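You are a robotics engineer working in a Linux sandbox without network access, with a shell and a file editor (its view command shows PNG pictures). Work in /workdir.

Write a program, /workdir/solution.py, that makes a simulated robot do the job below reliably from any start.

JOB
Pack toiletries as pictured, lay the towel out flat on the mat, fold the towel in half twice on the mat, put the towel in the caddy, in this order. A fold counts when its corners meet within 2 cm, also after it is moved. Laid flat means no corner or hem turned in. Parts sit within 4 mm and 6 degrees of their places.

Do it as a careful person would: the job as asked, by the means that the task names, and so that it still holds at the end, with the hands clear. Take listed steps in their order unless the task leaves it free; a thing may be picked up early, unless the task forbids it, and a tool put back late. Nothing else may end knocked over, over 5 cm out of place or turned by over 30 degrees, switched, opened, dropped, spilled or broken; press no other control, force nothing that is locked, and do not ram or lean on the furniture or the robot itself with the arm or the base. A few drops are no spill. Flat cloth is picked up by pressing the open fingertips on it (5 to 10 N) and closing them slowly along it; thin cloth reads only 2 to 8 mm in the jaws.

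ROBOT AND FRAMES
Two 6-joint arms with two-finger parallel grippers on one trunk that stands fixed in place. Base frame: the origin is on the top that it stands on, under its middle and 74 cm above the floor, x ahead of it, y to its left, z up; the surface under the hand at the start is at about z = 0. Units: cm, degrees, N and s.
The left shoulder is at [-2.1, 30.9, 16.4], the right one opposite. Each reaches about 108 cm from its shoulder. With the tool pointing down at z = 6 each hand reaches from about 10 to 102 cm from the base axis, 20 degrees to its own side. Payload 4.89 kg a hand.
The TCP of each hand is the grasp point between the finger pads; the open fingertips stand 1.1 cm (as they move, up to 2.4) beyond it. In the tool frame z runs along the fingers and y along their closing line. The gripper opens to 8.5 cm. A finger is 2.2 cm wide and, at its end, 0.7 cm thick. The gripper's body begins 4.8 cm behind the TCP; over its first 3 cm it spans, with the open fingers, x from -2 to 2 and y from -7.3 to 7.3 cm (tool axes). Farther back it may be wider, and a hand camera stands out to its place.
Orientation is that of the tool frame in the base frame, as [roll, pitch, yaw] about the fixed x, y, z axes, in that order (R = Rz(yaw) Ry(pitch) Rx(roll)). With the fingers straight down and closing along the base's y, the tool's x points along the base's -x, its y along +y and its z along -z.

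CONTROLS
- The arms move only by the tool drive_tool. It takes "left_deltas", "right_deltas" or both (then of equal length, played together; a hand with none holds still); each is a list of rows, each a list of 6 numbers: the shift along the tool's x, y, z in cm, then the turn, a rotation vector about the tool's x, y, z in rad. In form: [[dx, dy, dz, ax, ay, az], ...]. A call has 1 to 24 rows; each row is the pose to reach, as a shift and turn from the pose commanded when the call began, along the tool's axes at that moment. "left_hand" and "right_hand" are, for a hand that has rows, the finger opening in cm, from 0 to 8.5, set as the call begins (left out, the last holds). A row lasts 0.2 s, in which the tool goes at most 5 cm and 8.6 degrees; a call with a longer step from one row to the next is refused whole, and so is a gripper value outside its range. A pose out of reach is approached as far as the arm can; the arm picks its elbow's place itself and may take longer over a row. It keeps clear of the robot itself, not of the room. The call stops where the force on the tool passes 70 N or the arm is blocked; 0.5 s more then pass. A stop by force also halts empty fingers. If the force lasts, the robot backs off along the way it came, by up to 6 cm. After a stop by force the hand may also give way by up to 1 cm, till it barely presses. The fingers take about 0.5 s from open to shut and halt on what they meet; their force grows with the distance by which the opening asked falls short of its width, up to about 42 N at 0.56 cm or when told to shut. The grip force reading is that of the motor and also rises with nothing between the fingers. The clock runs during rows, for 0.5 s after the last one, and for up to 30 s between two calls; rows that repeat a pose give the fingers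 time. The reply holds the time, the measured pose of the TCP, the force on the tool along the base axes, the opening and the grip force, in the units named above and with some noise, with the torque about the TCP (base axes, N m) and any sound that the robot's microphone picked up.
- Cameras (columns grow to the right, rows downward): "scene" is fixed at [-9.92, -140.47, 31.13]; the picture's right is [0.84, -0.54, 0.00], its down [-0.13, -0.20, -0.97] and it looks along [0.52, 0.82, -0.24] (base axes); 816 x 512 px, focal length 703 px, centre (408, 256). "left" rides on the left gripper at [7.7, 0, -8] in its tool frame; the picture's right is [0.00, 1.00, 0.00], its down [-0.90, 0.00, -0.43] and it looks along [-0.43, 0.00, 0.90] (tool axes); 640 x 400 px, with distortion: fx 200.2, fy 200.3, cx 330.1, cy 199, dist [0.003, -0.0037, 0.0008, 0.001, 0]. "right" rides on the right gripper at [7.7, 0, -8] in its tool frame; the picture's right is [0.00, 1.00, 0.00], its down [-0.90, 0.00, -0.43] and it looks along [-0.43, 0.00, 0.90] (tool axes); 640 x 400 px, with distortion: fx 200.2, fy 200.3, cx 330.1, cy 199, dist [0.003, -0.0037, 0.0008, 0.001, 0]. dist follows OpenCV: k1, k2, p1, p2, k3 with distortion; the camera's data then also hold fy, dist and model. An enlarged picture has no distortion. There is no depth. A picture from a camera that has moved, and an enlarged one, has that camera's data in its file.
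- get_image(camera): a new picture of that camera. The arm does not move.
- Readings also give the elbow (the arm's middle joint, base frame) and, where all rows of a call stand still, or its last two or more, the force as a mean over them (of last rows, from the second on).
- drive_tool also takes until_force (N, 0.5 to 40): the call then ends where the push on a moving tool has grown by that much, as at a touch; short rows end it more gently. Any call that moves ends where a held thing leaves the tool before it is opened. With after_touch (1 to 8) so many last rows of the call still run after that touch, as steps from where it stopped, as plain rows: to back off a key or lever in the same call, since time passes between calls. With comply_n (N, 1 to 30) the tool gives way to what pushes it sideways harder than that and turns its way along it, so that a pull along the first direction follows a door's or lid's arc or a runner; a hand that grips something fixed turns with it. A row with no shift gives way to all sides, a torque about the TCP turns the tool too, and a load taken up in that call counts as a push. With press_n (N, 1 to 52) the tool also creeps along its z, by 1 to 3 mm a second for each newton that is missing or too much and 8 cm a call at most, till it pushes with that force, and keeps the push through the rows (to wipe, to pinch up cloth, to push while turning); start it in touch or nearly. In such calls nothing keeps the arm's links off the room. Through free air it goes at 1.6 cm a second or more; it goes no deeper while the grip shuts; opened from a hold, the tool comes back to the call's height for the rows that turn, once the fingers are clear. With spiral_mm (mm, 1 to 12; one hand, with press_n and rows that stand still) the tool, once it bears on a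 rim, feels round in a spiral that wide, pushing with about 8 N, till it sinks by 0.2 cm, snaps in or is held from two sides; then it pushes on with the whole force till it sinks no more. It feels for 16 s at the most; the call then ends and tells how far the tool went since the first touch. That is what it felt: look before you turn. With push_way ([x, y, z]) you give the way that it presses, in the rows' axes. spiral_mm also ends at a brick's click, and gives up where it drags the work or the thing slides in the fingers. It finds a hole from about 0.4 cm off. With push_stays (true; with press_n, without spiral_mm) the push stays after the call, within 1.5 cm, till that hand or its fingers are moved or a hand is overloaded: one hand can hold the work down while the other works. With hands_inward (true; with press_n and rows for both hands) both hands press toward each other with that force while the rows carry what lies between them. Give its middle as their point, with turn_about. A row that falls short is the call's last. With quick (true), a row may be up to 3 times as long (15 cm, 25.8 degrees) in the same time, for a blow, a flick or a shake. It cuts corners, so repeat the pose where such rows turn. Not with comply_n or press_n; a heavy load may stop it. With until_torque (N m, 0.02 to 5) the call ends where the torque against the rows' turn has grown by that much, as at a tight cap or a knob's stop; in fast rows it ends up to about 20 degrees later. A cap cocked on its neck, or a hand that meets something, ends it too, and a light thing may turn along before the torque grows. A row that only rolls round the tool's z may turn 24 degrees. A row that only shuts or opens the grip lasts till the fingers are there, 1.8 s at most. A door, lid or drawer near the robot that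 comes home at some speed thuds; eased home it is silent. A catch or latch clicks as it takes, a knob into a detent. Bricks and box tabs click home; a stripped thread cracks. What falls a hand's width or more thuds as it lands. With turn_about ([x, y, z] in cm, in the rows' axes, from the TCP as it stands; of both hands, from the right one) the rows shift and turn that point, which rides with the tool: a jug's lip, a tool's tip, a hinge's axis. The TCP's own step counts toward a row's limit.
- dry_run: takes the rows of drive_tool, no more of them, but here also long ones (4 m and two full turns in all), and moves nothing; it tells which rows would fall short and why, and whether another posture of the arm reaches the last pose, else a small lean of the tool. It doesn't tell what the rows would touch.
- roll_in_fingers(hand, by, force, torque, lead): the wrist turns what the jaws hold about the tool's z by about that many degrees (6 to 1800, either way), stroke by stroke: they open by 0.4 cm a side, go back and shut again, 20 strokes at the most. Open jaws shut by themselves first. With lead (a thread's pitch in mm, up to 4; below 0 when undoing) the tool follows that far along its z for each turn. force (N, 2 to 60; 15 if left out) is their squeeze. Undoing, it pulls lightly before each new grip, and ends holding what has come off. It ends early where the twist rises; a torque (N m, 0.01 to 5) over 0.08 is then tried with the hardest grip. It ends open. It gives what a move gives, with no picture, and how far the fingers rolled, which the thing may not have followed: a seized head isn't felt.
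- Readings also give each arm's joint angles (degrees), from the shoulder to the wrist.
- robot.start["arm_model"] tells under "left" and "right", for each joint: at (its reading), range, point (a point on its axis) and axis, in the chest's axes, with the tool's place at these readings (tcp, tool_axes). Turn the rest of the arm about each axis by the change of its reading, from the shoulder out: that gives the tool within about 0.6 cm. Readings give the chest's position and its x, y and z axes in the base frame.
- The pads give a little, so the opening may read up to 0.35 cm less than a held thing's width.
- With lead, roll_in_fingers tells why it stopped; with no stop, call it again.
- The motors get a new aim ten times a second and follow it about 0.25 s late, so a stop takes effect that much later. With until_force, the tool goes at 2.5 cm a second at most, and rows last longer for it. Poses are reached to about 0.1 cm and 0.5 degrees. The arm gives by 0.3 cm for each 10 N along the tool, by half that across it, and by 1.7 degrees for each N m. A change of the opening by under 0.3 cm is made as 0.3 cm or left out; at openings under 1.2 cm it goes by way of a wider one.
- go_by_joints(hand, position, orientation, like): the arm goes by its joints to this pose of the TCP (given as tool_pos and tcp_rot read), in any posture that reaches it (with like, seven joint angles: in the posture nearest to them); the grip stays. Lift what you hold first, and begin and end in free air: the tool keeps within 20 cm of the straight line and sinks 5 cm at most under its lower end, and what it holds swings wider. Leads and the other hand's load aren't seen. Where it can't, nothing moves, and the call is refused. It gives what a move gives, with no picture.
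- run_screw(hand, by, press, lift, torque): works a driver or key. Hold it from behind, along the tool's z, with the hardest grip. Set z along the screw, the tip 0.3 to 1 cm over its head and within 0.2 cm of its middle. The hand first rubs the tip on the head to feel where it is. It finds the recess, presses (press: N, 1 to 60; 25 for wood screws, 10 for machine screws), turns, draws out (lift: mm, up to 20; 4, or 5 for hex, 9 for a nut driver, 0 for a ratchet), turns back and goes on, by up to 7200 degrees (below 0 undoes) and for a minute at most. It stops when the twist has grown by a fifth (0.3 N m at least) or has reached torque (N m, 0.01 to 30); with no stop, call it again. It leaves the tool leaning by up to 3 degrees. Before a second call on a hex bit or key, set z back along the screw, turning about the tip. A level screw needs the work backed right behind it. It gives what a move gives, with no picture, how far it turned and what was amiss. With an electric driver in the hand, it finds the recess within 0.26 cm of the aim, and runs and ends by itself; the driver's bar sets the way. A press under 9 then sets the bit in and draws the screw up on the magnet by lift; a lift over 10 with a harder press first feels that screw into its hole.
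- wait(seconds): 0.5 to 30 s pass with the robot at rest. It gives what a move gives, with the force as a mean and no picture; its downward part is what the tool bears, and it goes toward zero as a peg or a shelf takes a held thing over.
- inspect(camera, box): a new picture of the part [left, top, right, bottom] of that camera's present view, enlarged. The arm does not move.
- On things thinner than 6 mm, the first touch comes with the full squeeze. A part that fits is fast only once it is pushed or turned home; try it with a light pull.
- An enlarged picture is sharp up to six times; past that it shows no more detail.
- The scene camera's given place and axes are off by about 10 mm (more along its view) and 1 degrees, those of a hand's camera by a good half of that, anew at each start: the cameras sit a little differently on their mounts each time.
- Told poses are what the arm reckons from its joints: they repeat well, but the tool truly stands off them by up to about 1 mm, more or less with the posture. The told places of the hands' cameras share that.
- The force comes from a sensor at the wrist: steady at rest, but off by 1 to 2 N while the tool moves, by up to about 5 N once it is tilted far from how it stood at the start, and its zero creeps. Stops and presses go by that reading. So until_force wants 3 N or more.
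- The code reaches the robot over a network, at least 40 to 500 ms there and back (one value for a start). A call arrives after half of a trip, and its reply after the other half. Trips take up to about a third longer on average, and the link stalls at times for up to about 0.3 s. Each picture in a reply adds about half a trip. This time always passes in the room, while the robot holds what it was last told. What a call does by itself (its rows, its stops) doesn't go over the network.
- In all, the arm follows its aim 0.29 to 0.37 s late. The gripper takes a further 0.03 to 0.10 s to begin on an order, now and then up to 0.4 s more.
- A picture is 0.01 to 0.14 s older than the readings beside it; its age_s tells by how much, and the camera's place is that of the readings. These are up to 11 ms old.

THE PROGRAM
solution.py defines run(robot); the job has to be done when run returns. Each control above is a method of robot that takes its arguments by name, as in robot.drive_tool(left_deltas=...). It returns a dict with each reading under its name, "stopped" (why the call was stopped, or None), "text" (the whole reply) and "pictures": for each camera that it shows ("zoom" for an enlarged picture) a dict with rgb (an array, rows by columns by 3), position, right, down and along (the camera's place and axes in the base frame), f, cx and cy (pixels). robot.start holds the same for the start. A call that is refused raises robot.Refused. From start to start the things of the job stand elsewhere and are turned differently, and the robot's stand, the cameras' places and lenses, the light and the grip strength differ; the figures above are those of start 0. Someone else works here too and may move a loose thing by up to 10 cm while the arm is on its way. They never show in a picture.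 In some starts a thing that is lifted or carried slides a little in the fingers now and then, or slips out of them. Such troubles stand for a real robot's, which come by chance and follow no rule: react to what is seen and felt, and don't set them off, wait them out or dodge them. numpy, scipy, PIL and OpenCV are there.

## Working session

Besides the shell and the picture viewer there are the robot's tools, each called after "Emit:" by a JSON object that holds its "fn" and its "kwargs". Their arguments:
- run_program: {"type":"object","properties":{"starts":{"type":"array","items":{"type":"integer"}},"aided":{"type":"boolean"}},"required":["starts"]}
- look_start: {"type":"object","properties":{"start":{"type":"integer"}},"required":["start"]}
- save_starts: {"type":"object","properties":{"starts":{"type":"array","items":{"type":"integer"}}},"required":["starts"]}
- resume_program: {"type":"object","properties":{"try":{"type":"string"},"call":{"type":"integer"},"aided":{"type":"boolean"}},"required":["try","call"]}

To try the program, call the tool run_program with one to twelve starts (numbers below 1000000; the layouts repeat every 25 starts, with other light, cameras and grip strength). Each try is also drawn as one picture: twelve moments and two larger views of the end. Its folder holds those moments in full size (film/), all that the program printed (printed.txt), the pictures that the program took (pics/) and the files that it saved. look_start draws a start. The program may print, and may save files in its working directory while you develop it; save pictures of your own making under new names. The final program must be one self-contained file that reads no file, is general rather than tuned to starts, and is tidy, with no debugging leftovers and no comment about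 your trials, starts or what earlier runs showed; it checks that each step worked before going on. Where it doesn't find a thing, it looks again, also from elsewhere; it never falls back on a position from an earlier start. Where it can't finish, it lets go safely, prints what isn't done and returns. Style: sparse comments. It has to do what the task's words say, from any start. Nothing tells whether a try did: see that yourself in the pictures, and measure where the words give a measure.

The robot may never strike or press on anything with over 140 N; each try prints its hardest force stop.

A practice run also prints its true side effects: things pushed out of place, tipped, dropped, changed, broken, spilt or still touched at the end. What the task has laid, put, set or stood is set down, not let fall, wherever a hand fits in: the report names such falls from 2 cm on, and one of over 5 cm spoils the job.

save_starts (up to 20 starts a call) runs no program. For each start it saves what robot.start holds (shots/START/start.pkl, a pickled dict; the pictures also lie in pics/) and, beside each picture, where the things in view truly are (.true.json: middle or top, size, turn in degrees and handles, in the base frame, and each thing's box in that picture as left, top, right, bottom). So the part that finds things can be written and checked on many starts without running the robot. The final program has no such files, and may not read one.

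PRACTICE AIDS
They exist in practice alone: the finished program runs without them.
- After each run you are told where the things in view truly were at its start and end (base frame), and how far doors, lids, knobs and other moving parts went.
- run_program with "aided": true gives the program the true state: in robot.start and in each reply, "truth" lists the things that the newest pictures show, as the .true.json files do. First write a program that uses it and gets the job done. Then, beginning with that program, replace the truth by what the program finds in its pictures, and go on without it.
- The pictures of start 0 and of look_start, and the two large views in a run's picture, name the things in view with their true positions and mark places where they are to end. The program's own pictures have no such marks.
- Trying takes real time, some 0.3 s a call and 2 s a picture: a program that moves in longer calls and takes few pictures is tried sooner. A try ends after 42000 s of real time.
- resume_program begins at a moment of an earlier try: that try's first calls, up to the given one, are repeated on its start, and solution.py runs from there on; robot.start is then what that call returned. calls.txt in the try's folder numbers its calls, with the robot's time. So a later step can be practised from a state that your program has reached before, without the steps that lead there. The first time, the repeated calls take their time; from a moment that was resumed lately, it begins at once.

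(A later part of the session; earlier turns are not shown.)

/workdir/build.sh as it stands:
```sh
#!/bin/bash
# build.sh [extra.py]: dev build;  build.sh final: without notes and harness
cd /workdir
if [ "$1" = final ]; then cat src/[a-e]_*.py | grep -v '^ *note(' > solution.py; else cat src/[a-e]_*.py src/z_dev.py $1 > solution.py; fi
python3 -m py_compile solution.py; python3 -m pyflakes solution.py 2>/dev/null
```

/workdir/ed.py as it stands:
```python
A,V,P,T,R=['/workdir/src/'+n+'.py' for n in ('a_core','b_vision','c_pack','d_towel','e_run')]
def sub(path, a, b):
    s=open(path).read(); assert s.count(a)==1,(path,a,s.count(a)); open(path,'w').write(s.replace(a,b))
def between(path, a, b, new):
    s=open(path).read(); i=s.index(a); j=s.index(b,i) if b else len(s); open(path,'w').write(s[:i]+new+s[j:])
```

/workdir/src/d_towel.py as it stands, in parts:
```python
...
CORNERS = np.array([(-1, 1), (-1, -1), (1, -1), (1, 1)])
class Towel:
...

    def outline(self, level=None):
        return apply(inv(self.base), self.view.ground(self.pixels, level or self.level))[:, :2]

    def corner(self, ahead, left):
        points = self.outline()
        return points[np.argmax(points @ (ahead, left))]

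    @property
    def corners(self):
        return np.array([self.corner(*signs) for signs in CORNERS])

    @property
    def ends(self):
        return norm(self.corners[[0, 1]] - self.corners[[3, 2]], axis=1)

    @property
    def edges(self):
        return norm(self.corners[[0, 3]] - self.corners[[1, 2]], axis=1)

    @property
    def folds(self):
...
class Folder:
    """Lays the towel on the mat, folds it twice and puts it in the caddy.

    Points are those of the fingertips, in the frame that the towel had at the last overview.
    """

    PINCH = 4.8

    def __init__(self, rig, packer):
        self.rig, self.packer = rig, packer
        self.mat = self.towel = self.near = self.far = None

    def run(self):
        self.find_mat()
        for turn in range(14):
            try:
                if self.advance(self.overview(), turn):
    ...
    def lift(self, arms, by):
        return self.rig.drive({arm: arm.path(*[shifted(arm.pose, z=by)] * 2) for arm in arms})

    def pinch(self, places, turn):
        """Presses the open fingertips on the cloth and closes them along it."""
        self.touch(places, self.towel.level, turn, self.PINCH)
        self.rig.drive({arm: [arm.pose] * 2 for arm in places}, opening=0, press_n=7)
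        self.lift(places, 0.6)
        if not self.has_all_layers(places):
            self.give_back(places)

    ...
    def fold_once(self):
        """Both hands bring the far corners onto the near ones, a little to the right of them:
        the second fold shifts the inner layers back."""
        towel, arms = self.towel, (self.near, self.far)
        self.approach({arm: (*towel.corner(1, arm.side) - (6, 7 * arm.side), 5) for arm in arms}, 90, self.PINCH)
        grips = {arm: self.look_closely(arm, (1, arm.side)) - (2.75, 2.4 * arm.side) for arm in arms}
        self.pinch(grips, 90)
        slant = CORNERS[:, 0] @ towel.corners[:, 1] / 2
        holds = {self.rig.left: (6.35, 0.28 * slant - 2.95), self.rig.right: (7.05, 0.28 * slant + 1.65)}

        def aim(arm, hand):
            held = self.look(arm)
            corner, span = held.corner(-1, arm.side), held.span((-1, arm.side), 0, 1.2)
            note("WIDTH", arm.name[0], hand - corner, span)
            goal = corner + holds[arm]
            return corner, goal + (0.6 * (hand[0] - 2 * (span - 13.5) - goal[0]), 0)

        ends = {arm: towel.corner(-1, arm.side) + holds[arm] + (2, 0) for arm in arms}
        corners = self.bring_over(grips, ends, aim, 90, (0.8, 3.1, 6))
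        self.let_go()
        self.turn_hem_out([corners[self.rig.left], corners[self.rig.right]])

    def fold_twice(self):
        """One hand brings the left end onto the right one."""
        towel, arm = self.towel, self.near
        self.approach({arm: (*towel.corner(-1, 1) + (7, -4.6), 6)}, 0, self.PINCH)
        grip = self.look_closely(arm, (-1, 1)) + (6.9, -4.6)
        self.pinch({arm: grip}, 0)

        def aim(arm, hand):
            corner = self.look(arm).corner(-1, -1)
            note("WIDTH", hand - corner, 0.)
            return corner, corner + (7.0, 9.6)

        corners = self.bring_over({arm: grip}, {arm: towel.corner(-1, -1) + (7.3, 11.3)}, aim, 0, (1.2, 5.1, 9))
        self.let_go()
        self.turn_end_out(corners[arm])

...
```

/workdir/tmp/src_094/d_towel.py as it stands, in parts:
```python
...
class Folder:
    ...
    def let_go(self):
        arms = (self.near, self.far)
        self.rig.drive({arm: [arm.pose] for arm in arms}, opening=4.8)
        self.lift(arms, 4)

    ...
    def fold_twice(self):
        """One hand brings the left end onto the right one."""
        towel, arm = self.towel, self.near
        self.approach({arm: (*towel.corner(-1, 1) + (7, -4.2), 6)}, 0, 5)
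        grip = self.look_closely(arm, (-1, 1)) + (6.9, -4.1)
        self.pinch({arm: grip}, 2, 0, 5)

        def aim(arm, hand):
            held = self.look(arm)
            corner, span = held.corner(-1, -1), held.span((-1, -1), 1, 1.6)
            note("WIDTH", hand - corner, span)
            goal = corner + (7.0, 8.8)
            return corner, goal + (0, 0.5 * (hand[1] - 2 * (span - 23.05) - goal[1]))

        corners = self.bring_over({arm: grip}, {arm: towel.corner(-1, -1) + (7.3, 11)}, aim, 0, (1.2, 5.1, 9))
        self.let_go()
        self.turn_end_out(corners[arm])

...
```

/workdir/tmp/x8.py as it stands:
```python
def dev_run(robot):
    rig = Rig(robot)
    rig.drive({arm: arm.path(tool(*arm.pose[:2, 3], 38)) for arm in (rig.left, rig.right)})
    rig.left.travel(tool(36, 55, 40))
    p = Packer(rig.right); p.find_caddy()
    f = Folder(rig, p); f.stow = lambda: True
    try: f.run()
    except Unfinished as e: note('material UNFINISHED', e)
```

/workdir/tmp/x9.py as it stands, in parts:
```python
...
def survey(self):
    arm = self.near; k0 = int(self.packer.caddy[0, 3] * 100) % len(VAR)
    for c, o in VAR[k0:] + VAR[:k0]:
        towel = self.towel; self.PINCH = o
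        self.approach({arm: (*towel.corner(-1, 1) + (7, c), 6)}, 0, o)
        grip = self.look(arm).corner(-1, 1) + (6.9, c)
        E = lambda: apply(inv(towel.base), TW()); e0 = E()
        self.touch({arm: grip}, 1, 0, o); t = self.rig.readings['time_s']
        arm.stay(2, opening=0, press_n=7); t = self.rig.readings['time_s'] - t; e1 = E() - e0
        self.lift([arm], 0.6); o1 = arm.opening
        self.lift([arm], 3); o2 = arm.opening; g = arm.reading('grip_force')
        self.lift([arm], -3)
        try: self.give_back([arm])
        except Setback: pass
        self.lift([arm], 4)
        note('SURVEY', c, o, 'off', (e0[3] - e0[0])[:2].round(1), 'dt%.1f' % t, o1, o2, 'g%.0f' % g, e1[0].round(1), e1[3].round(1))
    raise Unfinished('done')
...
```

Emit:
{"fn": "run_program", "kwargs": {"starts": [30,33,38,42,44,48], "aided": true}}

```text
start 30: the program ran to its end; ended at 293 s after 155 calls; force stops 0; side effects: none; picture: runs/096_start30/film.png
truly, at the start (base frame, cm): caddy middle [36.5, -41.8, 1.6], turned -90.0 degrees; soap dish middle [31.5, -18.5, 1.3], turned -90.0 degrees; pink soap middle [40.0, -18.5, 1.6], turned -85.0 degrees; travel shampoo middle [46.0, -26.6, 5.1], turned 0.0 degrees; soap dish lid middle [48.3, -18.5, 1.5], turned -90.0 degrees; shampoo cap middle [35.0, -26.6, 1.3], turned 90.0 degrees; towel middle [32.9, 29.8, 0.4], its own corners [[20.6, 53.6, 0.5], [17.4, 9.7, 0.5], [44.8, 6.7, 0.4], [47.3, 49.8, 0.4]], 100% lying open; mat top [38.5, 17.0, 0.2], turned -90.0 degrees; caddy leaflet middle [64.7, -31.9, 13.3], turned -90.0 degrees; mosquito trap middle [47.0, 54.5, 6.8], turned -90.0 degrees; white toiletry tray middle [40.0, -21.0, 0.6], turned -90.0 degrees
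truly, at the end (base frame, cm): caddy middle [36.5, -41.8, 1.6], turned -90.0 degrees; soap dish middle [31.5, -18.5, 1.3], turned -90.0 degrees; pink soap middle [40.0, -18.5, 1.6], turned -85.0 degrees; travel shampoo middle [46.0, -26.6, 5.1], turned 0.0 degrees; soap dish lid middle [48.3, -18.5, 1.5], turned -90.0 degrees; shampoo cap middle [35.0, -26.6, 1.3], turned 90.0 degrees; towel middle [34.4, 27.7, 0.9], its own corners [[27.6, 48.6, 0.3], [29.9, 6.4, 0.4], [29.4, 5.9, 1.0], [27.4, 48.3, 1.0]], 50% lying open; mat top [38.5, 17.0, 0.2], turned -90.0 degrees; caddy top [31.8, -41.8, 0.4], turned -90.0 degrees; mosquito trap middle [47.0, 54.5, 6.8], turned -90.0 degrees; yellow lead middle [22.5, 60.3, 0.2]; green lead middle [32.0, 63.8, 0.2]; emergency lantern middle [47.3, 66.4, 7.5], turned -90.0 degrees; caddy leaflet middle [64.7, -31.9, 13.3], turned -90.0 degrees; white toiletry tray middle [40.0, -21.0, 0.6], turned -90.0 degrees

start 33: the program ran to its end; ended at 270 s after 150 calls; force stops 0; side effects: none; picture: runs/096_start33/film.png
truly, at the start (base frame, cm): caddy middle [31.1, -61.9, 1.6], turned -94.0 degrees; soap dish middle [31.5, -38.5, 1.3], turned -90.0 degrees; pink soap middle [40.0, -38.5, 1.6], turned -85.0 degrees; travel shampoo middle [46.0, -46.6, 5.1], turned 0.0 degrees; soap dish lid middle [48.3, -38.5, 1.5], turned -90.0 degrees; shampoo cap middle [35.0, -46.6, 1.3], turned 90.0 degrees; towel middle [37.8, 10.8, 0.5], its own corners [[23.0, 33.2, 1.0], [25.0, -10.7, 0.4], [52.3, -10.6, 0.4], [48.9, 29.9, 1.5]], 99% lying open; mat top [38.5, -3.0, 0.2], turned -90.0 degrees; caddy top [26.4, -61.5, 0.4], turned -94.0 degrees; white toiletry tray middle [40.0, -41.0, 0.6], turned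 -90.0 degrees; caddy leaflet middle [64.6, -52.0, 13.3], turned -90.0 degrees
truly, at the end (base frame, cm): caddy middle [31.1, -61.9, 1.6], turned -94.0 degrees; soap dish middle [31.5, -38.5, 1.3], turned -90.0 degrees; pink soap middle [40.0, -38.5, 1.6], turned -85.0 degrees; travel shampoo middle [46.0, -46.6, 5.1], turned 0.0 degrees; soap dish lid middle [48.3, -38.5, 1.5], turned -90.0 degrees; shampoo cap middle [35.0, -46.6, 1.3], turned 90.0 degrees; towel middle [35.5, 3.9, 1.0], its own corners [[29.3, 24.3, 0.4], [29.9, -15.8, 0.4], [30.1, -16.7, 1.1], [30.3, 23.3, 1.0]], 48% lying open; mat top [38.5, -3.0, 0.2], turned -90.0 degrees; caddy top [26.4, -61.5, 0.4], turned -94.0 degrees; mosquito trap middle [47.0, 34.5, 6.8], turned -90.0 degrees; green lead middle [32.0, 43.8, 0.2]; yellow lead middle [22.5, 40.3, 0.2]; emergency lantern middle [47.3, 46.4, 7.5], turned -90.0 degrees; wifi router middle [48.1, 57.8, 7.3], turned -90.0 degrees; green wide plug middle [29.8, 58.7, 0.5], turned 0.0 degrees; charging chart middle [63.8, 69.0, 18.7], turned -90.0 degrees

start 38: the program ran to its end; ended at 281 s after 151 calls; force stops 0; side effects: none; picture: runs/096_start38/film.png
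truly, at the start (base frame, cm): caddy middle [34.4, -92.1, 1.6], turned -85.0 degrees; soap dish middle [31.5, -68.5, 1.3], turned -90.0 degrees; pink soap middle [40.0, -68.5, 1.6], turned -85.0 degrees; travel shampoo middle [46.0, -76.6, 5.1], turned 0.0 degrees; soap dish lid middle [48.3, -68.5, 1.5], turned -90.0 degrees; shampoo cap middle [35.0, -76.6, 1.3], turned 90.0 degrees; towel middle [31.7, -20.2, 0.4], its own corners [[19.1, 2.9, 0.6], [17.1, -41.0, 0.4], [44.6, -42.6, 0.4], [45.1, 0.7, 0.1]], 100% lying open; mat top [38.5, -33.0, 0.2], turned -90.0 degrees; caddy top [29.7, -92.5, 0.4], turned -85.0 degrees; mosquito trap middle [47.0, 4.6, 6.9], turned -89.0 degrees; emergency lantern middle [47.3, 16.4, 7.5], turned -90.0 degrees; white toiletry tray middle [40.0, -71.0, 0.6], turned -90.0 degrees; green lead middle [32.0, 13.8, 0.2]; wifi router middle [48.1, 27.8, 7.3], turned -90.0 degrees; yellow lead middle [22.5, 10.3, 0.2]; green small plug middle [34.2, 28.5, 0.5], turned 0.0 degrees
truly, at the end (base frame, cm): caddy middle [34.4, -92.1, 1.6], turned -85.0 degrees; soap dish middle [31.5, -68.5, 1.3], turned -90.0 degrees; pink soap middle [40.0, -68.5, 1.6], turned -85.0 degrees; travel shampoo middle [46.0, -76.6, 5.1], turned 0.0 degrees; soap dish lid middle [48.3, -68.5, 1.5], turned -90.0 degrees; shampoo cap middle [35.0, -76.6, 1.3], turned 90.0 degrees; towel middle [35.7, -22.5, 0.8], its own corners [[32.6, 0.3, 0.3], [27.4, -42.9, 0.4], [27.7, -43.4, 1.0], [34.3, -0.5, 0.9]], 52% lying open; mat top [38.5, -33.0, 0.2], turned -90.0 degrees; caddy top [29.7, -92.5, 0.4], turned -85.0 degrees; mosquito trap middle [47.0, 4.4, 6.8], turned -89.0 degrees; green lead middle [32.0, 13.8, 0.2]; emergency lantern middle [47.3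, 16.4, 7.5], turned -90.0 degrees; yellow lead middle [22.5, 10.3, 0.2]; charging chart middle [63.9, 39.0, 18.7], turned -90.0 degrees; wifi router middle [48.1, 27.8, 7.3], turned -90.0 degrees; green small plug middle [34.2, 28.5, 0.5], turned 0.0 degrees

start 42: the program ran to its end; ended at 289 s after 151 calls; force stops 0; side effects: none; picture: runs/096_start42/film.png
truly, at the start (base frame, cm): caddy middle [34.6, -91.5, 1.6], turned -93.0 degrees; soap dish middle [31.5, -68.5, 1.3], turned -90.0 degrees; pink soap middle [40.0, -68.5, 1.6], turned -85.0 degrees; travel shampoo middle [46.0, -76.6, 5.1], turned 0.0 degrees; soap dish lid middle [48.3, -68.5, 1.5], turned -90.0 degrees; shampoo cap middle [35.0, -76.6, 1.3], turned 90.0 degrees; towel middle [33.9, -18.8, 0.4], its own corners [[19.5, 3.6, 0.7], [20.9, -40.5, 0.4], [48.5, -40.1, 0.4], [45.4, 1.9, 1.4]], 100% lying open; mat top [38.5, -33.0, 0.2], turned -90.0 degrees; caddy top [29.9, -91.3, 0.4], turned -93.0 degrees; mosquito trap middle [46.2, 6.6, 6.8], turned -98.0 degrees; white toiletry tray middle [40.0, -71.0, 0.6], turned -90.0 degrees; emergency lantern middle [47.3, 16.4, 7.5], turned -90.0 degrees; green lead middle [32.0, 13.8, 0.2]; yellow lead middle [22.5, 10.3, 0.2]; caddy leaflet middle [64.6, -82.0, 13.3], turned -90.0 degrees; wifi router middle [48.1, 27.8, 7.3], turned -90.0 degrees
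truly, at the end (base frame, cm): caddy middle [34.6, -91.5, 1.6], turned -93.0 degrees; soap dish middle [31.5, -68.5, 1.3], turned -90.0 degrees; pink soap middle [40.0, -68.5, 1.6], turned -85.0 degrees; travel shampoo middle [46.0, -76.6, 5.1], turned 0.0 degrees; soap dish lid middle [48.3, -68.5, 1.5], turned -90.0 degrees; shampoo cap middle [35.0, -76.6, 1.3], turned 90.0 degrees; towel middle [35.9, -23.8, 0.9], its own corners [[31.3, -1.4, 0.3], [30.2, -44.6, 0.4], [30.2, -44.9, 1.4], [32.0, -2.5, 0.9]], 49% lying open; mat top [38.5, -33.0, 0.2], turned -90.0 degrees; caddy top [29.9, -91.3, 0.4], turned -93.0 degrees; mosquito trap middle [46.2, 6.6, 6.8], turned -98.0 degrees; green lead middle [32.0, 13.8, 0.2]; yellow lead middle [22.5, 10.3, 0.2]; emergency lantern middle [47.3, 16.4, 7.5], turned -90.0 degrees; charging chart middle [63.9, 39.0, 18.7], turned -90.0 degrees; battery pack middle [47.1, 61.2, 6.9], turned -90.0 degrees; wifi router middle [48.1, 27.8, 7.3], turned -90.0 degrees

start 44: the program ran to its end; ended at 270 s after 149 calls; force stops 0; side effects: none; picture: runs/096_start44/film.png
truly, at the start (base frame, cm): caddy middle [36.5, -37.1, 1.6], turned -92.0 degrees; soap dish middle [22.2, -14.2, 1.3], turned -87.0 degrees; pink soap middle [30.7, -13.8, 1.6], turned -82.0 degrees; travel shampoo middle [37.1, -21.6, 5.1], turned 3.0 degrees; soap dish lid middle [39.0, -13.4, 1.5], turned -87.0 degrees; shampoo cap middle [26.1, -22.1, 1.3], turned 93.0 degrees; towel middle [37.0, 34.7, 0.5], its own corners [[17.9, 53.5, 0.3], [27.9, 11.3, 0.4], [54.9, 16.2, 0.4], [44.6, 54.8, 2.0]], 100% lying open; mat top [38.5, 22.0, 0.2], turned -90.0 degrees; caddy top [31.8, -36.9, 0.4], turned -92.0 degrees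; caddy leaflet middle [64.6, -27.0, 13.3], turned -90.0 degrees; white toiletry tray middle [30.8, -16.3, 0.6], turned -87.0 degrees
truly, at the end (base frame, cm): caddy middle [36.5, -37.1, 1.6], turned -92.0 degrees; soap dish middle [22.2, -14.2, 1.3], turned -87.0 degrees; pink soap middle [30.7, -13.8, 1.6], turned -82.0 degrees; travel shampoo middle [37.1, -21.6, 5.1], turned 3.0 degrees; soap dish lid middle [39.0, -13.4, 1.5], turned -87.0 degrees; shampoo cap middle [26.1, -22.1, 1.3], turned 93.0 degrees; towel middle [34.7, 32.6, 0.9], its own corners [[31.1, 54.0, 0.3], [29.8, 11.5, 0.5], [29.3, 11.1, 1.2], [28.4, 53.9, 0.3]], 50% lying open; mat top [38.5, 22.0, 0.2], turned -90.0 degrees; caddy top [31.8, -36.9, 0.4], turned -92.0 degrees; mosquito trap middle [47.0, 59.5, 6.8], turned -90.0 degrees; green lead middle [32.0, 68.8, 0.2]; yellow lead middle [22.5, 65.3, 0.2]; emergency lantern middle [47.3, 71.4, 7.5], turned -90.0 degrees; caddy leaflet middle [64.6, -27.0, 13.3], turned -90.0 degrees; green small plug middle [34.2, 83.5, 0.5], turned 0.0 degrees; green wide plug middle [29.8, 83.6, 0.5], turned 0.0 degrees

start 48: the program ran to its end; ended at 277 s after 149 calls; force stops 0; side effects: none; picture: runs/096_start48/film.png
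truly, at the start (base frame, cm): caddy middle [36.0, -43.1, 1.6], turned -91.0 degrees; soap dish middle [31.5, -18.5, 1.3], turned -90.0 degrees; pink soap middle [40.0, -18.5, 1.6], turned -85.0 degrees; travel shampoo middle [46.0, -26.6, 5.1], turned 0.0 degrees; soap dish lid middle [48.3, -18.5, 1.5], turned -90.0 degrees; shampoo cap middle [35.0, -26.6, 1.3], turned 90.0 degrees; towel middle [33.6, 29.6, 0.4], its own corners [[16.9, 50.5, 0.4], [22.3, 6.8, 0.4], [49.8, 9.3, 0.4], [43.9, 52.7, 0.1]], 100% lying open; mat top [38.5, 17.0, 0.2], turned -90.0 degrees; caddy top [31.3, -43.0, 0.4], turned -91.0 degrees; caddy leaflet middle [64.6, -32.0, 13.3], turned -90.0 degrees; white toiletry tray middle [40.0, -21.0, 0.6], turned -90.0 degrees
truly, at the end (base frame, cm): caddy middle [36.0, -43.1, 1.6], turned -91.0 degrees; soap dish middle [31.5, -18.5, 1.3], turned -90.0 degrees; pink soap middle [40.0, -18.5, 1.6], turned -85.0 degrees; travel shampoo middle [46.0, -26.6, 5.1], turned 0.0 degrees; soap dish lid middle [48.3, -18.5, 1.5], turned -90.0 degrees; shampoo cap middle [35.0, -26.6, 1.3], turned 90.0 degrees; towel middle [36.4, 22.0, 0.8], its own corners [[31.0, 43.8, 0.5], [29.8, 1.4, 0.5], [30.2, 0.9, 1.4], [31.6, 43.1, 1.1]], 50% lying open; mat top [38.5, 17.0, 0.2], turned -90.0 degrees; caddy top [31.3, -43.0, 0.4], turned -91.0 degrees; mosquito trap middle [46.7, 53.8, 6.8], turned -85.0 degrees; green lead middle [32.0, 63.8, 0.2]; yellow lead middle [22.5, 60.3, 0.2]; emergency lantern middle [47.3, 66.4, 7.5], turned -90.0 degrees; caddy leaflet middle [64.6, -32.0, 13.3], turned -90.0 degrees; white toiletry tray middle [40.0, -21.0, 0.6], turned -90.0 degrees; wifi router middle [48.1, 77.8, 7.3], turned -90.0 degrees
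```

```bash
cd /workdir && python3 s2.py 096; grep SURVEY runs/096_*/log.txt | sed -E 's/runs.096_start([0-9]+).*SURVEY ([^ ]+ [^ ]+)/\2 \1/; s/ +/ /g' | sort
```

```text
30: f f p0.4 p0.4 @55 once (5.7 -1.4)(-0.7 -0.6) @63 once (-0.9 -1.8)(-0.7 -0.6) # material UNFINISHED done
33: f f p0.45 p0.59 @58 once (-0.1 -1.7)(0.1 -1.1) # material UNFINISHED done
38: f f p0.62 p0.39 @59 once (-0.2 -1.4)(0.2 -0.9) # material UNFINISHED done
42: f f p0.45 p0.45 @59 once (0.0 -1.1)(-0.1 -0.3) # material UNFINISHED done
44: f f p0.48 p0.68 @57 once (-1.3 -1.9)(-0.5 -0.3) # material UNFINISHED done
48: f f p0.44 p0.48 @57 once (0.3 -1.3)(0.3 -0.6) # material UNFINISHED done
-3.60 4.20 30 off [-0.5 -1.3] dt5.9 0.40 0.40 g40 [-0.1 1.5 0. ] [1.3 1.6 0. ]
-3.60 4.20 33 off [ 0.7 -1.7] dt2.6 0.39 0.39 g41 [-0.1 1.4 0. ] [0.9 1.7 0. ]
-3.60 4.20 38 off [ 0.3 -0.4] dt1.8 0.47 0.47 g29 [-0.4 0.6 0. ] [ 1.3 -0.1 -0.1]
-3.60 4.20 42 off [-0. -1.1] dt2.6 0.83 0.83 g26 [ 2.4 1.2 -0.1] [ 2. 1.5 -0.4]
-3.60 4.20 44 off [-1.4 -1.8] dt2.5 0.80 0.80 g20 [3. 0.5 1.6] [2.3 1.9 2.1]
-3.60 4.20 48 off [ 0.1 -0.9] dt2.4 0.76 0.76 g21 [1. 0.7 0. ] [1.1 0.7 0.1]
-3.60 5.00 30 off [ 0.8 -0.5] dt2.1 0.79 0.76 g35 [ 1.6 0.4 -0.1] [1.7 0.4 0. ]
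-3.60 5.00 33 off [ 1.3 -1.3] dt2.3 0.73 0.73 g28 [2. 1. 0.] [1. 1.2 0.3]
-3.60 5.00 38 off [-0.1 -1.4] dt2.1 0.86 0.86 g28 [ 2.2 1.4 -0.1] [1.8 1.8 0.1]
-3.60 5.00 42 off [ 0.2 -0.8] dt2.2 0.83 0.80 g26 [1.5 1.1 0. ] [ 1.6 1. -0.1]
-3.60 5.00 44 off [-1. -1.] dt2.9 1.04 0.96 g18 [ 1.7 -1. 1. ] [2.6 0.6 1.5]
-3.60 5.00 48 off [ 0.6 -0.9] dt2.0 0.88 0.84 g20 [2.4 0.7 0. ] [2. 0.8 0.1]
-4.00 6.00 30 off [0.2 0.3] dt2.3 0.88 0.88 g40 [2.4 0.8 0.1] [ 2.4 0.8 -0.1]
-4.00 6.00 33 off [ 0.8 -0.8] dt2.0 0.84 0.84 g39 [1.5 0.6 0. ] [1.3 0.5 0.2]
-4.00 6.00 38 off [ 0.2 -1.1] dt1.9 1.01 0.97 g27 [ 1.9 0.8 -0.1] [1.9 1.1 0.3]
-4.00 6.00 42 off [ 0.8 -0.7] dt2.2 0.99 0.96 g24 [ 1.6 0.8 -0.1] [1.4 0.6 0.1]
-4.00 6.00 44 off [-2.5 0. ] dt2.5 0.96 0.96 g22 [ 1.9 -0.3 0. ] [2.4 0.5 0. ]
-4.00 6.00 48 off [ 0.9 -1. ] dt2.0 1.04 1.00 g21 [2.2 1.1 0.2] [1.8 0.9 0.6]
-4.10 5.00 30 off [ 0.6 -0. ] dt3.2 0.92 0.92 g36 [2.9 0.3 0.3] [2.9 0.3 0.6]
-4.10 5.00 33 off [ 0.7 -0.9] dt2.1 0.87 0.87 g39 [1.8 0.6 0. ] [1.6 0.6 0.1]
-4.10 5.00 38 off [-0.9 -1. ] dt2.1 1.13 1.13 g24 [0.6 1. 0. ] [1.2 0.9 0.2]
-4.10 5.00 42 off [ 0.4 -0.8] dt2.2 1.02 0.99 g25 [1.7 0.6 0. ] [1.5 0.5 0.1]
-4.10 5.00 44 off [-2. -0.1] dt2.2 1.00 1.00 g22 [ 1.9 -0.8 0. ] [1.7 0.2 0.9]
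-4.10 5.00 48 off [ 0.7 -0.9] dt2.2 1.12 1.12 g23 [2.1 1. 0. ] [2.3 0.9 0. ]
-4.70 6.40 30 off [-1.3 -1.8] dt2.5 0.79 0.79 g30 [ 1.8 0.7 -0.1] [1.7 1.2 0.5]
-4.70 6.40 33 off [-0.1 -1.4] dt2.6 0.81 0.81 g27 [ 0.7 -0.1 0. ] [1.2 0. 0.5]
-4.70 6.40 38 off [-0.2 -0.3] dt3.1 0.97 0.97 g25 [ 2.9 -0.2 0. ] [2.7 0.1 0. ]
-4.70 6.40 42 off [ 0.3 -0.8] dt2.8 0.93 0.90 g21 [1.7 0.2 0. ] [ 1.9 0.1 -0.2]
-4.70 6.40 44 off [-2.1 -0.4] dt2.5 1.04 1.04 g22 [ 2.2 -1.5 0. ] [ 2.5 -0.1 0.3]
-4.70 6.40 48 off [ 0.7 -0.9] dt3.1 1.12 1.12 g24 [3. 0.2 0. ] [2. 0.3 0.5]
-5.30 7.40 30 off [ 0.6 -0.3] dt2.7 1.04 1.04 g36 [ 2.4 -0.6 0.8] [ 2.8 -0.5 0.4]
-5.30 7.40 33 off [ 0.6 -1. ] dt2.4 0.92 0.92 g41 [2.6 0.1 0. ] [ 2.2 -0. 0.1]
-5.30 7.40 38 off [ 0. -1.3] dt3.4 0.97 0.94 g26 [ 3.4 -0. 0.6] [2.7 0.5 1.5]
-5.30 7.40 42 off [ 0.6 -0.7] dt3.4 1.02 1.02 g24 [3.1 0.1 0. ] [2.8 0.1 0.1]
-5.30 7.40 44 off [-1.1 -0.4] dt3.3 1.20 1.16 g20 [ 1.3 -1.7 0. ] [ 1.5 -1.2 0.2]
-5.30 7.40 48 off [ 0.3 -1.3] dt3.5 1.16 1.16 g25 [ 4.3 0.2 -0.1] [ 3.8 0.7 -0.1]
-5.40 6.00 30 off [-1. -1.8] dt2.5 0.79 0.79 g30 [ 2. 0.1 -0.1] [1.8 0.8 0.2]
-5.40 6.00 33 off [-0.2 -1.7] dt2.6 0.81 0.76 g31 [ 0.9 -0.8 -0.1] [1.2 0. 0.5]
-5.40 6.00 38 off [ 0.6 -0.8] dt2.5 0.94 0.90 g24 [ 2.5 -0.2 0. ] [ 2.4 -0.2 0. ]
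-5.40 6.00 42 off [ 0.8 -0.8] dt2.5 0.90 0.90 g25 [ 3.2 0. -0.1] [ 2.4 -0.1 0.1]
-5.40 6.00 44 off [-1.7 -0.4] dt2.3 0.88 0.88 g19 [ 1. -1.3 0. ] [ 1.3 -0.7 0.6]
-5.40 6.00 48 off [ 0.9 -0.9] dt3.2 0.88 0.88 g19 [ 2. -0.2 0. ] [2. 0.1 0. ]
```

```bash
cd /workdir; cat > tmp/e.py <<'EOF'
from ed import *
sub(T,'''        slant = CORNERS[:, 0] @ towel.corners[:, 1] / 2
        holds = {self.rig.left: (6.35, 0.28 * slant - 2.95), self.rig.right: (7.05, 0.28 * slant + 1.65)}''','''        holds = {self.rig.left: (6.3, -2.95), self.rig.right: (7.05, 1.55)}''')
sub(T,'''    PINCH = 4.8

''','')
sub(T,'''    def pinch(self, places, turn):''','''    @property
    def bite(self):
        """The opening from which a pinch takes all layers."""
        return 6 if self.towel.folds else 4.8

    def pinch(self, places, turn):''')
s=open(T).read().replace('self.PINCH','self.bite'); open(T,'w').write(s)
sub(T,'opening=self.bite)\n        self.lift(arms, 4)','opening=4.8)\n        self.lift(arms, 4)')
sub(T,'(7, -4.6), 6)','(7, -4.2), 6)')
sub(T,'(6.9, -4.6)','(6.9, -4.2)')
sub(T,'(7.0, 9.6)','(7.0, 9.9)')
EOF
PYTHONPATH=. python3 tmp/e.py; ./build.sh tmp/x8.py
```

```text
(no output)
```

Emit:
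{"fn": "run_program", "kwargs": {"starts": [30,33,38,42,44,46,54,48,41,37], "aided": true}}

```text
start 30: the program ran to its end; ended at 160 s after 73 calls; force stops 0; side effects: none; picture: runs/097_start30/film.png
truly, at the start (base frame, cm): caddy middle [36.5, -41.8, 1.6], turned -90.0 degrees; soap dish middle [31.5, -18.5, 1.3], turned -90.0 degrees; pink soap middle [40.0, -18.5, 1.6], turned -85.0 degrees; travel shampoo middle [46.0, -26.6, 5.1], turned 0.0 degrees; soap dish lid middle [48.3, -18.5, 1.5], turned -90.0 degrees; shampoo cap middle [35.0, -26.6, 1.3], turned 90.0 degrees; towel middle [32.9, 29.8, 0.4], its own corners [[20.6, 53.6, 0.5], [17.4, 9.7, 0.5], [44.8, 6.7, 0.4], [47.3, 49.8, 0.4]], 100% lying open; mat top [38.5, 17.0, 0.2], turned -90.0 degrees; caddy leaflet middle [64.7, -31.9, 13.3], turned -90.0 degrees; mosquito trap middle [47.0, 54.5, 6.8], turned -90.0 degrees; white toiletry tray middle [40.0, -21.0, 0.6], turned -90.0 degrees
truly, at the end (base frame, cm): caddy middle [36.5, -41.8, 1.6], turned -90.0 degrees; soap dish middle [31.5, -18.5, 1.3], turned -90.0 degrees; pink soap middle [40.0, -18.5, 1.6], turned -85.0 degrees; travel shampoo middle [46.0, -26.6, 5.1], turned 0.0 degrees; soap dish lid middle [48.3, -18.5, 1.5], turned -90.0 degrees; shampoo cap middle [35.0, -26.6, 1.3], turned 90.0 degrees; towel middle [35.8, 8.4, 1.4], its own corners [[30.5, -2.3, 2.4], [30.4, -2.2, 0.4], [29.5, -2.4, 1.0], [31.9, -3.1, 0.9]], 27% lying open; mat top [38.5, 17.0, 0.2], turned -90.0 degrees; caddy top [31.8, -41.8, 0.4], turned -90.0 degrees; caddy leaflet middle [64.7, -31.9, 13.3], turned -90.0 degrees; white toiletry tray middle [40.0, -21.0, 0.6], turned -90.0 degrees; mosquito trap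 middle [47.0, 54.5, 6.8], turned -90.0 degrees

start 33: the program ran to its end; ended at 169 s after 78 calls; force stops 0; side effects: none; picture: runs/097_start33/film.png
truly, at the start (base frame, cm): caddy middle [31.1, -61.9, 1.6], turned -94.0 degrees; soap dish middle [31.5, -38.5, 1.3], turned -90.0 degrees; pink soap middle [40.0, -38.5, 1.6], turned -85.0 degrees; travel shampoo middle [46.0, -46.6, 5.1], turned 0.0 degrees; soap dish lid middle [48.3, -38.5, 1.5], turned -90.0 degrees; shampoo cap middle [35.0, -46.6, 1.3], turned 90.0 degrees; towel middle [37.8, 10.8, 0.5], its own corners [[23.0, 33.2, 1.0], [25.0, -10.7, 0.4], [52.3, -10.6, 0.4], [48.9, 29.9, 1.5]], 99% lying open; mat top [38.5, -3.0, 0.2], turned -90.0 degrees; caddy top [26.4, -61.5, 0.4], turned -94.0 degrees; white toiletry tray middle [40.0, -41.0, 0.6], turned -90.0 degrees; caddy leaflet middle [64.6, -52.0, 13.3], turned -90.0 degrees
truly, at the end (base frame, cm): caddy middle [31.1, -61.9, 1.6], turned -94.0 degrees; soap dish middle [31.5, -38.5, 1.3], turned -90.0 degrees; pink soap middle [40.0, -38.5, 1.6], turned -85.0 degrees; travel shampoo middle [46.0, -46.6, 5.1], turned 0.0 degrees; soap dish lid middle [48.3, -38.5, 1.5], turned -90.0 degrees; shampoo cap middle [35.0, -46.6, 1.3], turned 90.0 degrees; towel middle [36.6, -11.0, 1.3], its own corners [[32.5, -22.6, 2.1], [30.5, -21.1, 0.5], [30.5, -21.6, 1.2], [33.1, -23.4, 1.5]], 28% lying open; mat top [38.5, -3.0, 0.2], turned -90.0 degrees; caddy top [26.4, -61.5, 0.4], turned -94.0 degrees; emergency lantern middle [47.3, 46.4, 7.5], turned -90.0 degrees; wifi router middle [48.1, 57.8, 7.3], turned -90.0 degrees; mosquito trap middle [47.0, 34.5, 6.8], turned -90.0 degrees; green lead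 middle [32.0, 43.8, 0.2]; green small plug middle [34.2, 58.5, 0.5], turned 0.0 degrees; green wide plug middle [29.8, 58.7, 0.5], turned 0.0 degrees; yellow lead middle [22.5, 40.3, 0.2]

start 38: the program ran to its end; ended at 176 s after 79 calls; force stops 0; side effects: none; picture: runs/097_start38/film.png
truly, at the start (base frame, cm): caddy middle [34.4, -92.1, 1.6], turned -85.0 degrees; soap dish middle [31.5, -68.5, 1.3], turned -90.0 degrees; pink soap middle [40.0, -68.5, 1.6], turned -85.0 degrees; travel shampoo middle [46.0, -76.6, 5.1], turned 0.0 degrees; soap dish lid middle [48.3, -68.5, 1.5], turned -90.0 degrees; shampoo cap middle [35.0, -76.6, 1.3], turned 90.0 degrees; towel middle [31.7, -20.2, 0.4], its own corners [[19.1, 2.9, 0.6], [17.1, -41.0, 0.4], [44.6, -42.6, 0.4], [45.1, 0.7, 0.1]], 100% lying open; mat top [38.5, -33.0, 0.2], turned -90.0 degrees; caddy top [29.7, -92.5, 0.4], turned -85.0 degrees; mosquito trap middle [47.0, 4.6, 6.9], turned -89.0 degrees; emergency lantern middle [47.3, 16.4, 7.5], turned -90.0 degrees; white toiletry tray middle [40.0, -71.0, 0.6], turned -90.0 degrees; green lead middle [32.0, 13.8, 0.2]; wifi router middle [48.1, 27.8, 7.3], turned -90.0 degrees; yellow lead middle [22.5, 10.3, 0.2]; green small plug middle [34.2, 28.5, 0.5], turned 0.0 degrees
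truly, at the end (base frame, cm): caddy middle [34.4, -92.1, 1.6], turned -85.0 degrees; soap dish middle [31.5, -68.5, 1.3], turned -90.0 degrees; pink soap middle [40.0, -68.5, 1.6], turned -85.0 degrees; travel shampoo middle [46.0, -76.6, 5.1], turned 0.0 degrees; soap dish lid middle [48.3, -68.5, 1.5], turned -90.0 degrees; shampoo cap middle [35.0, -76.6, 1.3], turned 90.0 degrees; towel middle [34.1, -41.1, 1.4], its own corners [[27.8, -51.9, 2.1], [26.7, -50.2, 0.4], [26.7, -50.9, 1.0], [28.4, -52.5, 1.4]], 27% lying open; mat top [38.5, -33.0, 0.2], turned -90.0 degrees; caddy top [29.7, -92.5, 0.4], turned -85.0 degrees; charging chart middle [63.9, 39.0, 18.7], turned -90.0 degrees; wifi router middle [48.1, 27.8, 7.3], turned -90.0 degrees; green small plug middle [34.2, 28.5, 0.5], turned 0.0 degrees; green wide plug middle [29.8, 28.7, 0.5], turned 0.0 degrees; yellow small plug middle [24.7, 24.2, 0.6], turned 0.0 degrees; emergency lantern middle [47.3, 16.4, 7.5], turned -90.0 degrees; mosquito trap middle [47.0, 4.4, 6.8], turned -89.0 degrees

start 42: the program ran to its end; ended at 181 s after 79 calls; force stops 0; side effects: none; picture: runs/097_start42/film.png
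truly, at the start (base frame, cm): caddy middle [34.6, -91.5, 1.6], turned -93.0 degrees; soap dish middle [31.5, -68.5, 1.3], turned -90.0 degrees; pink soap middle [40.0, -68.5, 1.6], turned -85.0 degrees; travel shampoo middle [46.0, -76.6, 5.1], turned 0.0 degrees; soap dish lid middle [48.3, -68.5, 1.5], turned -90.0 degrees; shampoo cap middle [35.0, -76.6, 1.3], turned 90.0 degrees; towel middle [33.9, -18.8, 0.4], its own corners [[19.5, 3.6, 0.7], [20.9, -40.5, 0.4], [48.5, -40.1, 0.4], [45.4, 1.9, 1.4]], 100% lying open; mat top [38.5, -33.0, 0.2], turned -90.0 degrees; caddy top [29.9, -91.3, 0.4], turned -93.0 degrees; mosquito trap middle [46.2, 6.6, 6.8], turned -98.0 degrees; white toiletry tray middle [40.0, -71.0, 0.6], turned -90.0 degrees; emergency lantern middle [47.3, 16.4, 7.5], turned -90.0 degrees; green lead middle [32.0, 13.8, 0.2]; yellow lead middle [22.5, 10.3, 0.2]; caddy leaflet middle [64.6, -82.0, 13.3], turned -90.0 degrees; wifi router middle [48.1, 27.8, 7.3], turned -90.0 degrees
truly, at the end (base frame, cm): caddy middle [34.6, -91.5, 1.6], turned -93.0 degrees; soap dish middle [31.5, -68.5, 1.3], turned -90.0 degrees; pink soap middle [40.0, -68.5, 1.6], turned -85.0 degrees; travel shampoo middle [46.0, -76.6, 5.1], turned 0.0 degrees; soap dish lid middle [48.3, -68.5, 1.5], turned -90.0 degrees; shampoo cap middle [35.0, -76.6, 1.3], turned 90.0 degrees; towel middle [36.1, -41.0, 1.4], its own corners [[30.5, -51.9, 2.7], [30.3, -51.3, 0.4], [30.1, -51.4, 1.3], [31.3, -52.8, 1.8]], 27% lying open; mat top [38.5, -33.0, 0.2], turned -90.0 degrees; caddy top [29.9, -91.3, 0.4], turned -93.0 degrees; charging chart middle [63.9, 39.0, 18.7], turned -90.0 degrees; battery pack middle [47.1, 61.2, 6.9], turned -90.0 degrees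; wifi router middle [48.1, 27.8, 7.3], turned -90.0 degrees; green small plug middle [34.2, 28.5, 0.5], turned 0.0 degrees; green wide plug middle [29.8, 28.7, 0.5], turned 0.0 degrees; yellow small plug middle [24.7, 24.2, 0.6], turned 0.0 degrees; emergency lantern middle [47.3, 16.4, 7.5], turned -90.0 degrees

start 44: the program ran to its end; ended at 172 s after 80 calls; force stops 0; side effects: none; picture: runs/097_start44/film.png
truly, at the start (base frame, cm): caddy middle [36.5, -37.1, 1.6], turned -92.0 degrees; soap dish middle [22.2, -14.2, 1.3], turned -87.0 degrees; pink soap middle [30.7, -13.8, 1.6], turned -82.0 degrees; travel shampoo middle [37.1, -21.6, 5.1], turned 3.0 degrees; soap dish lid middle [39.0, -13.4, 1.5], turned -87.0 degrees; shampoo cap middle [26.1, -22.1, 1.3], turned 93.0 degrees; towel middle [37.0, 34.7, 0.5], its own corners [[17.9, 53.5, 0.3], [27.9, 11.3, 0.4], [54.9, 16.2, 0.4], [44.6, 54.8, 2.0]], 100% lying open; mat top [38.5, 22.0, 0.2], turned -90.0 degrees; caddy top [31.8, -36.9, 0.4], turned -92.0 degrees; caddy leaflet middle [64.6, -27.0, 13.3], turned -90.0 degrees; white toiletry tray middle [30.8, -16.3, 0.6], turned -87.0 degrees
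truly, at the end (base frame, cm): caddy middle [36.5, -37.1, 1.6], turned -92.0 degrees; soap dish middle [22.2, -14.2, 1.3], turned -87.0 degrees; pink soap middle [30.7, -13.8, 1.6], turned -82.0 degrees; travel shampoo middle [37.1, -21.6, 5.1], turned 3.0 degrees; soap dish lid middle [39.0, -13.4, 1.5], turned -87.0 degrees; shampoo cap middle [26.1, -22.1, 1.3], turned 93.0 degrees; towel middle [35.8, 14.1, 1.4], its own corners [[30.4, 3.0, 2.2], [30.3, 3.9, 0.4], [30.0, 3.4, 1.1], [30.7, 2.3, 1.7]], 27% lying open; mat top [38.5, 22.0, 0.2], turned -90.0 degrees; caddy top [31.8, -36.9, 0.4], turned -92.0 degrees; caddy leaflet middle [64.6, -27.0, 13.3], turned -90.0 degrees; mosquito trap middle [47.0, 59.5, 6.8], turned -90.0 degrees; white toiletry tray middle [30.8, -16.3, 0.6], turned -87.0 degrees

start 46: the program ran to its end; ended at 192 s after 79 calls; force stops 0; side effects: none; picture: runs/097_start46/film.png
truly, at the start (base frame, cm): caddy middle [31.5, -92.5, 1.6], turned -88.0 degrees; soap dish middle [28.0, -69.1, 1.3], turned -87.0 degrees; pink soap middle [36.5, -68.7, 1.6], turned -82.0 degrees; travel shampoo middle [42.9, -76.5, 5.1], turned 3.0 degrees; soap dish lid middle [44.8, -68.3, 1.5], turned -87.0 degrees; shampoo cap middle [31.9, -77.0, 1.3], turned 93.0 degrees; towel middle [33.7, -21.5, 0.4], its own corners [[20.0, 1.6, 0.7], [19.4, -42.5, 0.4], [46.9, -44.0, 0.4], [47.5, -0.2, 0.7]], 100% lying open; mat top [38.5, -33.0, 0.2], turned -90.0 degrees; caddy top [26.8, -92.7, 0.4], turned -88.0 degrees; mosquito trap middle [47.0, 4.5, 6.8], turned -90.0 degrees; emergency lantern middle [47.3, 16.4, 7.5], turned -90.0 degrees; green lead middle [32.0, 13.8, 0.2]; wifi router middle [48.1, 27.8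, 7.3], turned -90.0 degrees; yellow lead middle [22.5, 10.3, 0.2]; white toiletry tray middle [36.7, -71.2, 0.6], turned -87.0 degrees; green small plug middle [34.2, 28.5, 0.5], turned 0.0 degrees
truly, at the end (base frame, cm): caddy middle [31.5, -92.5, 1.6], turned -88.0 degrees; soap dish middle [28.0, -69.1, 1.3], turned -87.0 degrees; pink soap middle [36.5, -68.7, 1.6], turned -82.0 degrees; travel shampoo middle [42.9, -76.5, 5.1], turned 3.0 degrees; soap dish lid middle [44.8, -68.3, 1.5], turned -87.0 degrees; shampoo cap middle [31.9, -77.0, 1.3], turned 93.0 degrees; towel middle [36.2, -41.4, 1.4], its own corners [[30.9, -52.3, 2.3], [30.4, -51.6, 0.4], [30.3, -52.3, 1.0], [31.3, -53.2, 1.6]], 27% lying open; mat top [38.5, -33.0, 0.2], turned -90.0 degrees; caddy top [26.8, -92.7, 0.4], turned -88.0 degrees; charging chart middle [63.9, 39.0, 18.7], turned -90.0 degrees; wifi router middle [48.1, 27.8, 7.3], turned -90.0 degrees; green small plug middle [34.2, 28.5, 0.5], turned 0.0 degrees; green wide plug middle [29.8, 28.7, 0.5], turned 0.0 degrees; yellow small plug middle [24.7, 24.2, 0.6], turned 0.0 degrees; emergency lantern middle [47.3, 16.4, 7.5], turned -90.0 degrees; mosquito trap middle [47.0, 4.5, 6.8], turned -90.0 degrees

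start 54: the program ran to its end; ended at 172 s after 78 calls; force stops 0; side effects: none; picture: runs/097_start54/film.png
truly, at the start (base frame, cm): caddy middle [35.3, -51.2, 1.6], turned -92.0 degrees; soap dish middle [31.5, -28.5, 1.3], turned -90.0 degrees; pink soap middle [40.0, -28.5, 1.6], turned -85.0 degrees; travel shampoo middle [46.0, -36.6, 5.1], turned 0.0 degrees; soap dish lid middle [48.3, -28.5, 1.5], turned -90.0 degrees; shampoo cap middle [35.0, -36.6, 1.3], turned 90.0 degrees; towel middle [33.2, 20.2, 0.4], its own corners [[20.4, 43.8, 0.5], [18.2, -0.3, 0.4], [45.7, -2.5, 0.4], [47.0, 40.6, 0.1]], 100% lying open; mat top [38.5, 7.0, 0.2], turned -90.0 degrees; caddy top [30.6, -51.0, 0.4], turned -92.0 degrees; caddy leaflet middle [64.6, -42.0, 13.3], turned -90.0 degrees; white toiletry tray middle [40.0, -31.0, 0.6], turned -90.0 degrees
truly, at the end (base frame, cm): caddy middle [35.3, -51.2, 1.6], turned -92.0 degrees; soap dish middle [31.5, -28.5, 1.3], turned -90.0 degrees; pink soap middle [40.0, -28.5, 1.6], turned -85.0 degrees; travel shampoo middle [46.0, -36.6, 5.1], turned 0.0 degrees; soap dish lid middle [48.3, -28.5, 1.5], turned -90.0 degrees; shampoo cap middle [35.0, -36.6, 1.3], turned 90.0 degrees; towel middle [35.5, -0.7, 1.4], its own corners [[29.3, -11.2, 2.1], [29.4, -10.5, 0.4], [29.0, -11.0, 1.0], [29.6, -12.0, 1.4]], 27% lying open; mat top [38.5, 7.0, 0.2], turned -90.0 degrees; caddy top [30.6, -51.0, 0.4], turned -92.0 degrees; caddy leaflet middle [64.6, -42.0, 13.3], turned -90.0 degrees; white toiletry tray middle [40.0, -31.0, 0.6], turned -90.0 degrees; mosquito trap middle [46.8, 44.5, 6.8], turned -91.0 degrees

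start 48: the program ran to its end; ended at 172 s after 77 calls; force stops 0; side effects: none; picture: runs/097_start48/film.png
truly, at the start (base frame, cm): caddy middle [36.0, -43.1, 1.6], turned -91.0 degrees; soap dish middle [31.5, -18.5, 1.3], turned -90.0 degrees; pink soap middle [40.0, -18.5, 1.6], turned -85.0 degrees; travel shampoo middle [46.0, -26.6, 5.1], turned 0.0 degrees; soap dish lid middle [48.3, -18.5, 1.5], turned -90.0 degrees; shampoo cap middle [35.0, -26.6, 1.3], turned 90.0 degrees; towel middle [33.6, 29.6, 0.4], its own corners [[16.9, 50.5, 0.4], [22.3, 6.8, 0.4], [49.8, 9.3, 0.4], [43.9, 52.7, 0.1]], 100% lying open; mat top [38.5, 17.0, 0.2], turned -90.0 degrees; caddy top [31.3, -43.0, 0.4], turned -91.0 degrees; caddy leaflet middle [64.6, -32.0, 13.3], turned -90.0 degrees; white toiletry tray middle [40.0, -21.0, 0.6], turned -90.0 degrees
truly, at the end (base frame, cm): caddy middle [36.0, -43.1, 1.6], turned -91.0 degrees; soap dish middle [31.5, -18.5, 1.3], turned -90.0 degrees; pink soap middle [40.0, -18.5, 1.6], turned -85.0 degrees; travel shampoo middle [46.0, -26.6, 5.1], turned 0.0 degrees; soap dish lid middle [48.3, -18.5, 1.5], turned -90.0 degrees; shampoo cap middle [35.0, -26.6, 1.3], turned 90.0 degrees; towel middle [36.2, 8.8, 1.4], its own corners [[29.9, -1.3, 2.2], [29.7, -1.7, 0.4], [29.9, -2.2, 1.1], [30.9, -2.2, 1.6]], 27% lying open; mat top [38.5, 17.0, 0.2], turned -90.0 degrees; caddy top [31.3, -43.0, 0.4], turned -91.0 degrees; caddy leaflet middle [64.6, -32.0, 13.3], turned -90.0 degrees; white toiletry tray middle [40.0, -21.0, 0.6], turned -90.0 degrees; mosquito trap middle [46.7, 53.8, 6.8], turned -85.0 degrees

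start 41: the program ran to its end; ended at 183 s after 78 calls; force stops 0; side effects: none; picture: runs/097_start41/film.png
truly, at the start (base frame, cm): caddy middle [36.0, -41.6, 1.6], turned -90.0 degrees; soap dish middle [31.5, -18.5, 1.3], turned -90.0 degrees; pink soap middle [40.0, -18.5, 1.6], turned -85.0 degrees; travel shampoo middle [46.0, -26.6, 5.1], turned 0.0 degrees; soap dish lid middle [48.3, -18.5, 1.5], turned -90.0 degrees; shampoo cap middle [35.0, -26.6, 1.3], turned 90.0 degrees; towel middle [38.4, 29.2, 0.4], its own corners [[26.7, 53.2, 0.3], [22.6, 9.3, 0.4], [50.0, 5.8, 0.4], [53.2, 49.7, 0.9]], 100% lying open; mat top [38.5, 17.0, 0.2], turned -90.0 degrees; caddy top [31.3, -41.6, 0.4], turned -90.0 degrees; caddy leaflet middle [64.6, -32.0, 13.3], turned -90.0 degrees; white toiletry tray middle [40.0, -21.0, 0.6], turned -90.0 degrees
truly, at the end (base frame, cm): caddy middle [36.0, -41.6, 1.6], turned -90.0 degrees; soap dish middle [31.5, -18.5, 1.3], turned -90.0 degrees; pink soap middle [40.0, -18.5, 1.6], turned -85.0 degrees; travel shampoo middle [46.0, -26.6, 5.1], turned 0.0 degrees; soap dish lid middle [48.3, -18.5, 1.5], turned -90.0 degrees; shampoo cap middle [35.0, -26.6, 1.3], turned 90.0 degrees; towel middle [35.9, 9.3, 1.4], its own corners [[29.7, -1.7, 2.2], [29.6, -0.3, 0.4], [29.7, -0.7, 1.0], [30.6, -2.6, 1.1]], 28% lying open; mat top [38.5, 17.0, 0.2], turned -90.0 degrees; caddy top [31.3, -41.6, 0.4], turned -90.0 degrees; caddy leaflet middle [64.6, -32.0, 13.3], turned -90.0 degrees; white toiletry tray middle [40.0, -21.0, 0.6], turned -90.0 degrees; mosquito trap middle [47.0, 54.5, 6.8], turned -90.0 degrees

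start 37: the program ran to its end; ended at 187 s after 75 calls; force stops 0; side effects: none; picture: runs/097_start37/film.png
truly, at the start (base frame, cm): caddy middle [36.4, -41.8, 1.6], turned -87.0 degrees; soap dish middle [30.2, -18.6, 1.3], turned -90.0 degrees; pink soap middle [38.7, -18.6, 1.6], turned -85.0 degrees; travel shampoo middle [44.7, -26.7, 5.1], turned 0.0 degrees; soap dish lid middle [47.0, -18.6, 1.5], turned -90.0 degrees; shampoo cap middle [33.7, -26.7, 1.3], turned 90.0 degrees; towel middle [33.6, 30.9, 0.4], its own corners [[20.7, 54.5, 0.3], [18.6, 10.4, 0.4], [46.0, 8.0, 0.4], [47.7, 51.7, 0.2]], 100% lying open; mat top [38.5, 17.0, 0.2], turned -90.0 degrees; caddy leaflet middle [64.6, -32.0, 13.3], turned -90.0 degrees; white toiletry tray middle [38.7, -21.1, 0.6], turned -90.0 degrees
truly, at the end (base frame, cm): caddy middle [36.4, -41.8, 1.6], turned -87.0 degrees; soap dish middle [30.2, -18.6, 1.3], turned -90.0 degrees; pink soap middle [38.7, -18.6, 1.6], turned -85.0 degrees; travel shampoo middle [44.7, -26.7, 5.1], turned 0.0 degrees; soap dish lid middle [47.0, -18.6, 1.5], turned -90.0 degrees; shampoo cap middle [33.7, -26.7, 1.3], turned 90.0 degrees; towel middle [35.8, 9.7, 1.4], its own corners [[29.7, 0.1, 2.2], [29.5, -0.8, 0.4], [29.7, -1.7, 1.0], [30.2, -1.0, 1.6]], 28% lying open; mat top [38.5, 17.0, 0.2], turned -90.0 degrees; caddy top [31.7, -42.0, 0.4], turned -87.0 degrees; caddy leaflet middle [64.6, -32.0, 13.3], turned -90.0 degrees; white toiletry tray middle [38.7, -21.1, 0.6], turned -90.0 degrees; mosquito trap middle [46.2, 55.5, 6.8], turned -93.0 degrees
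```

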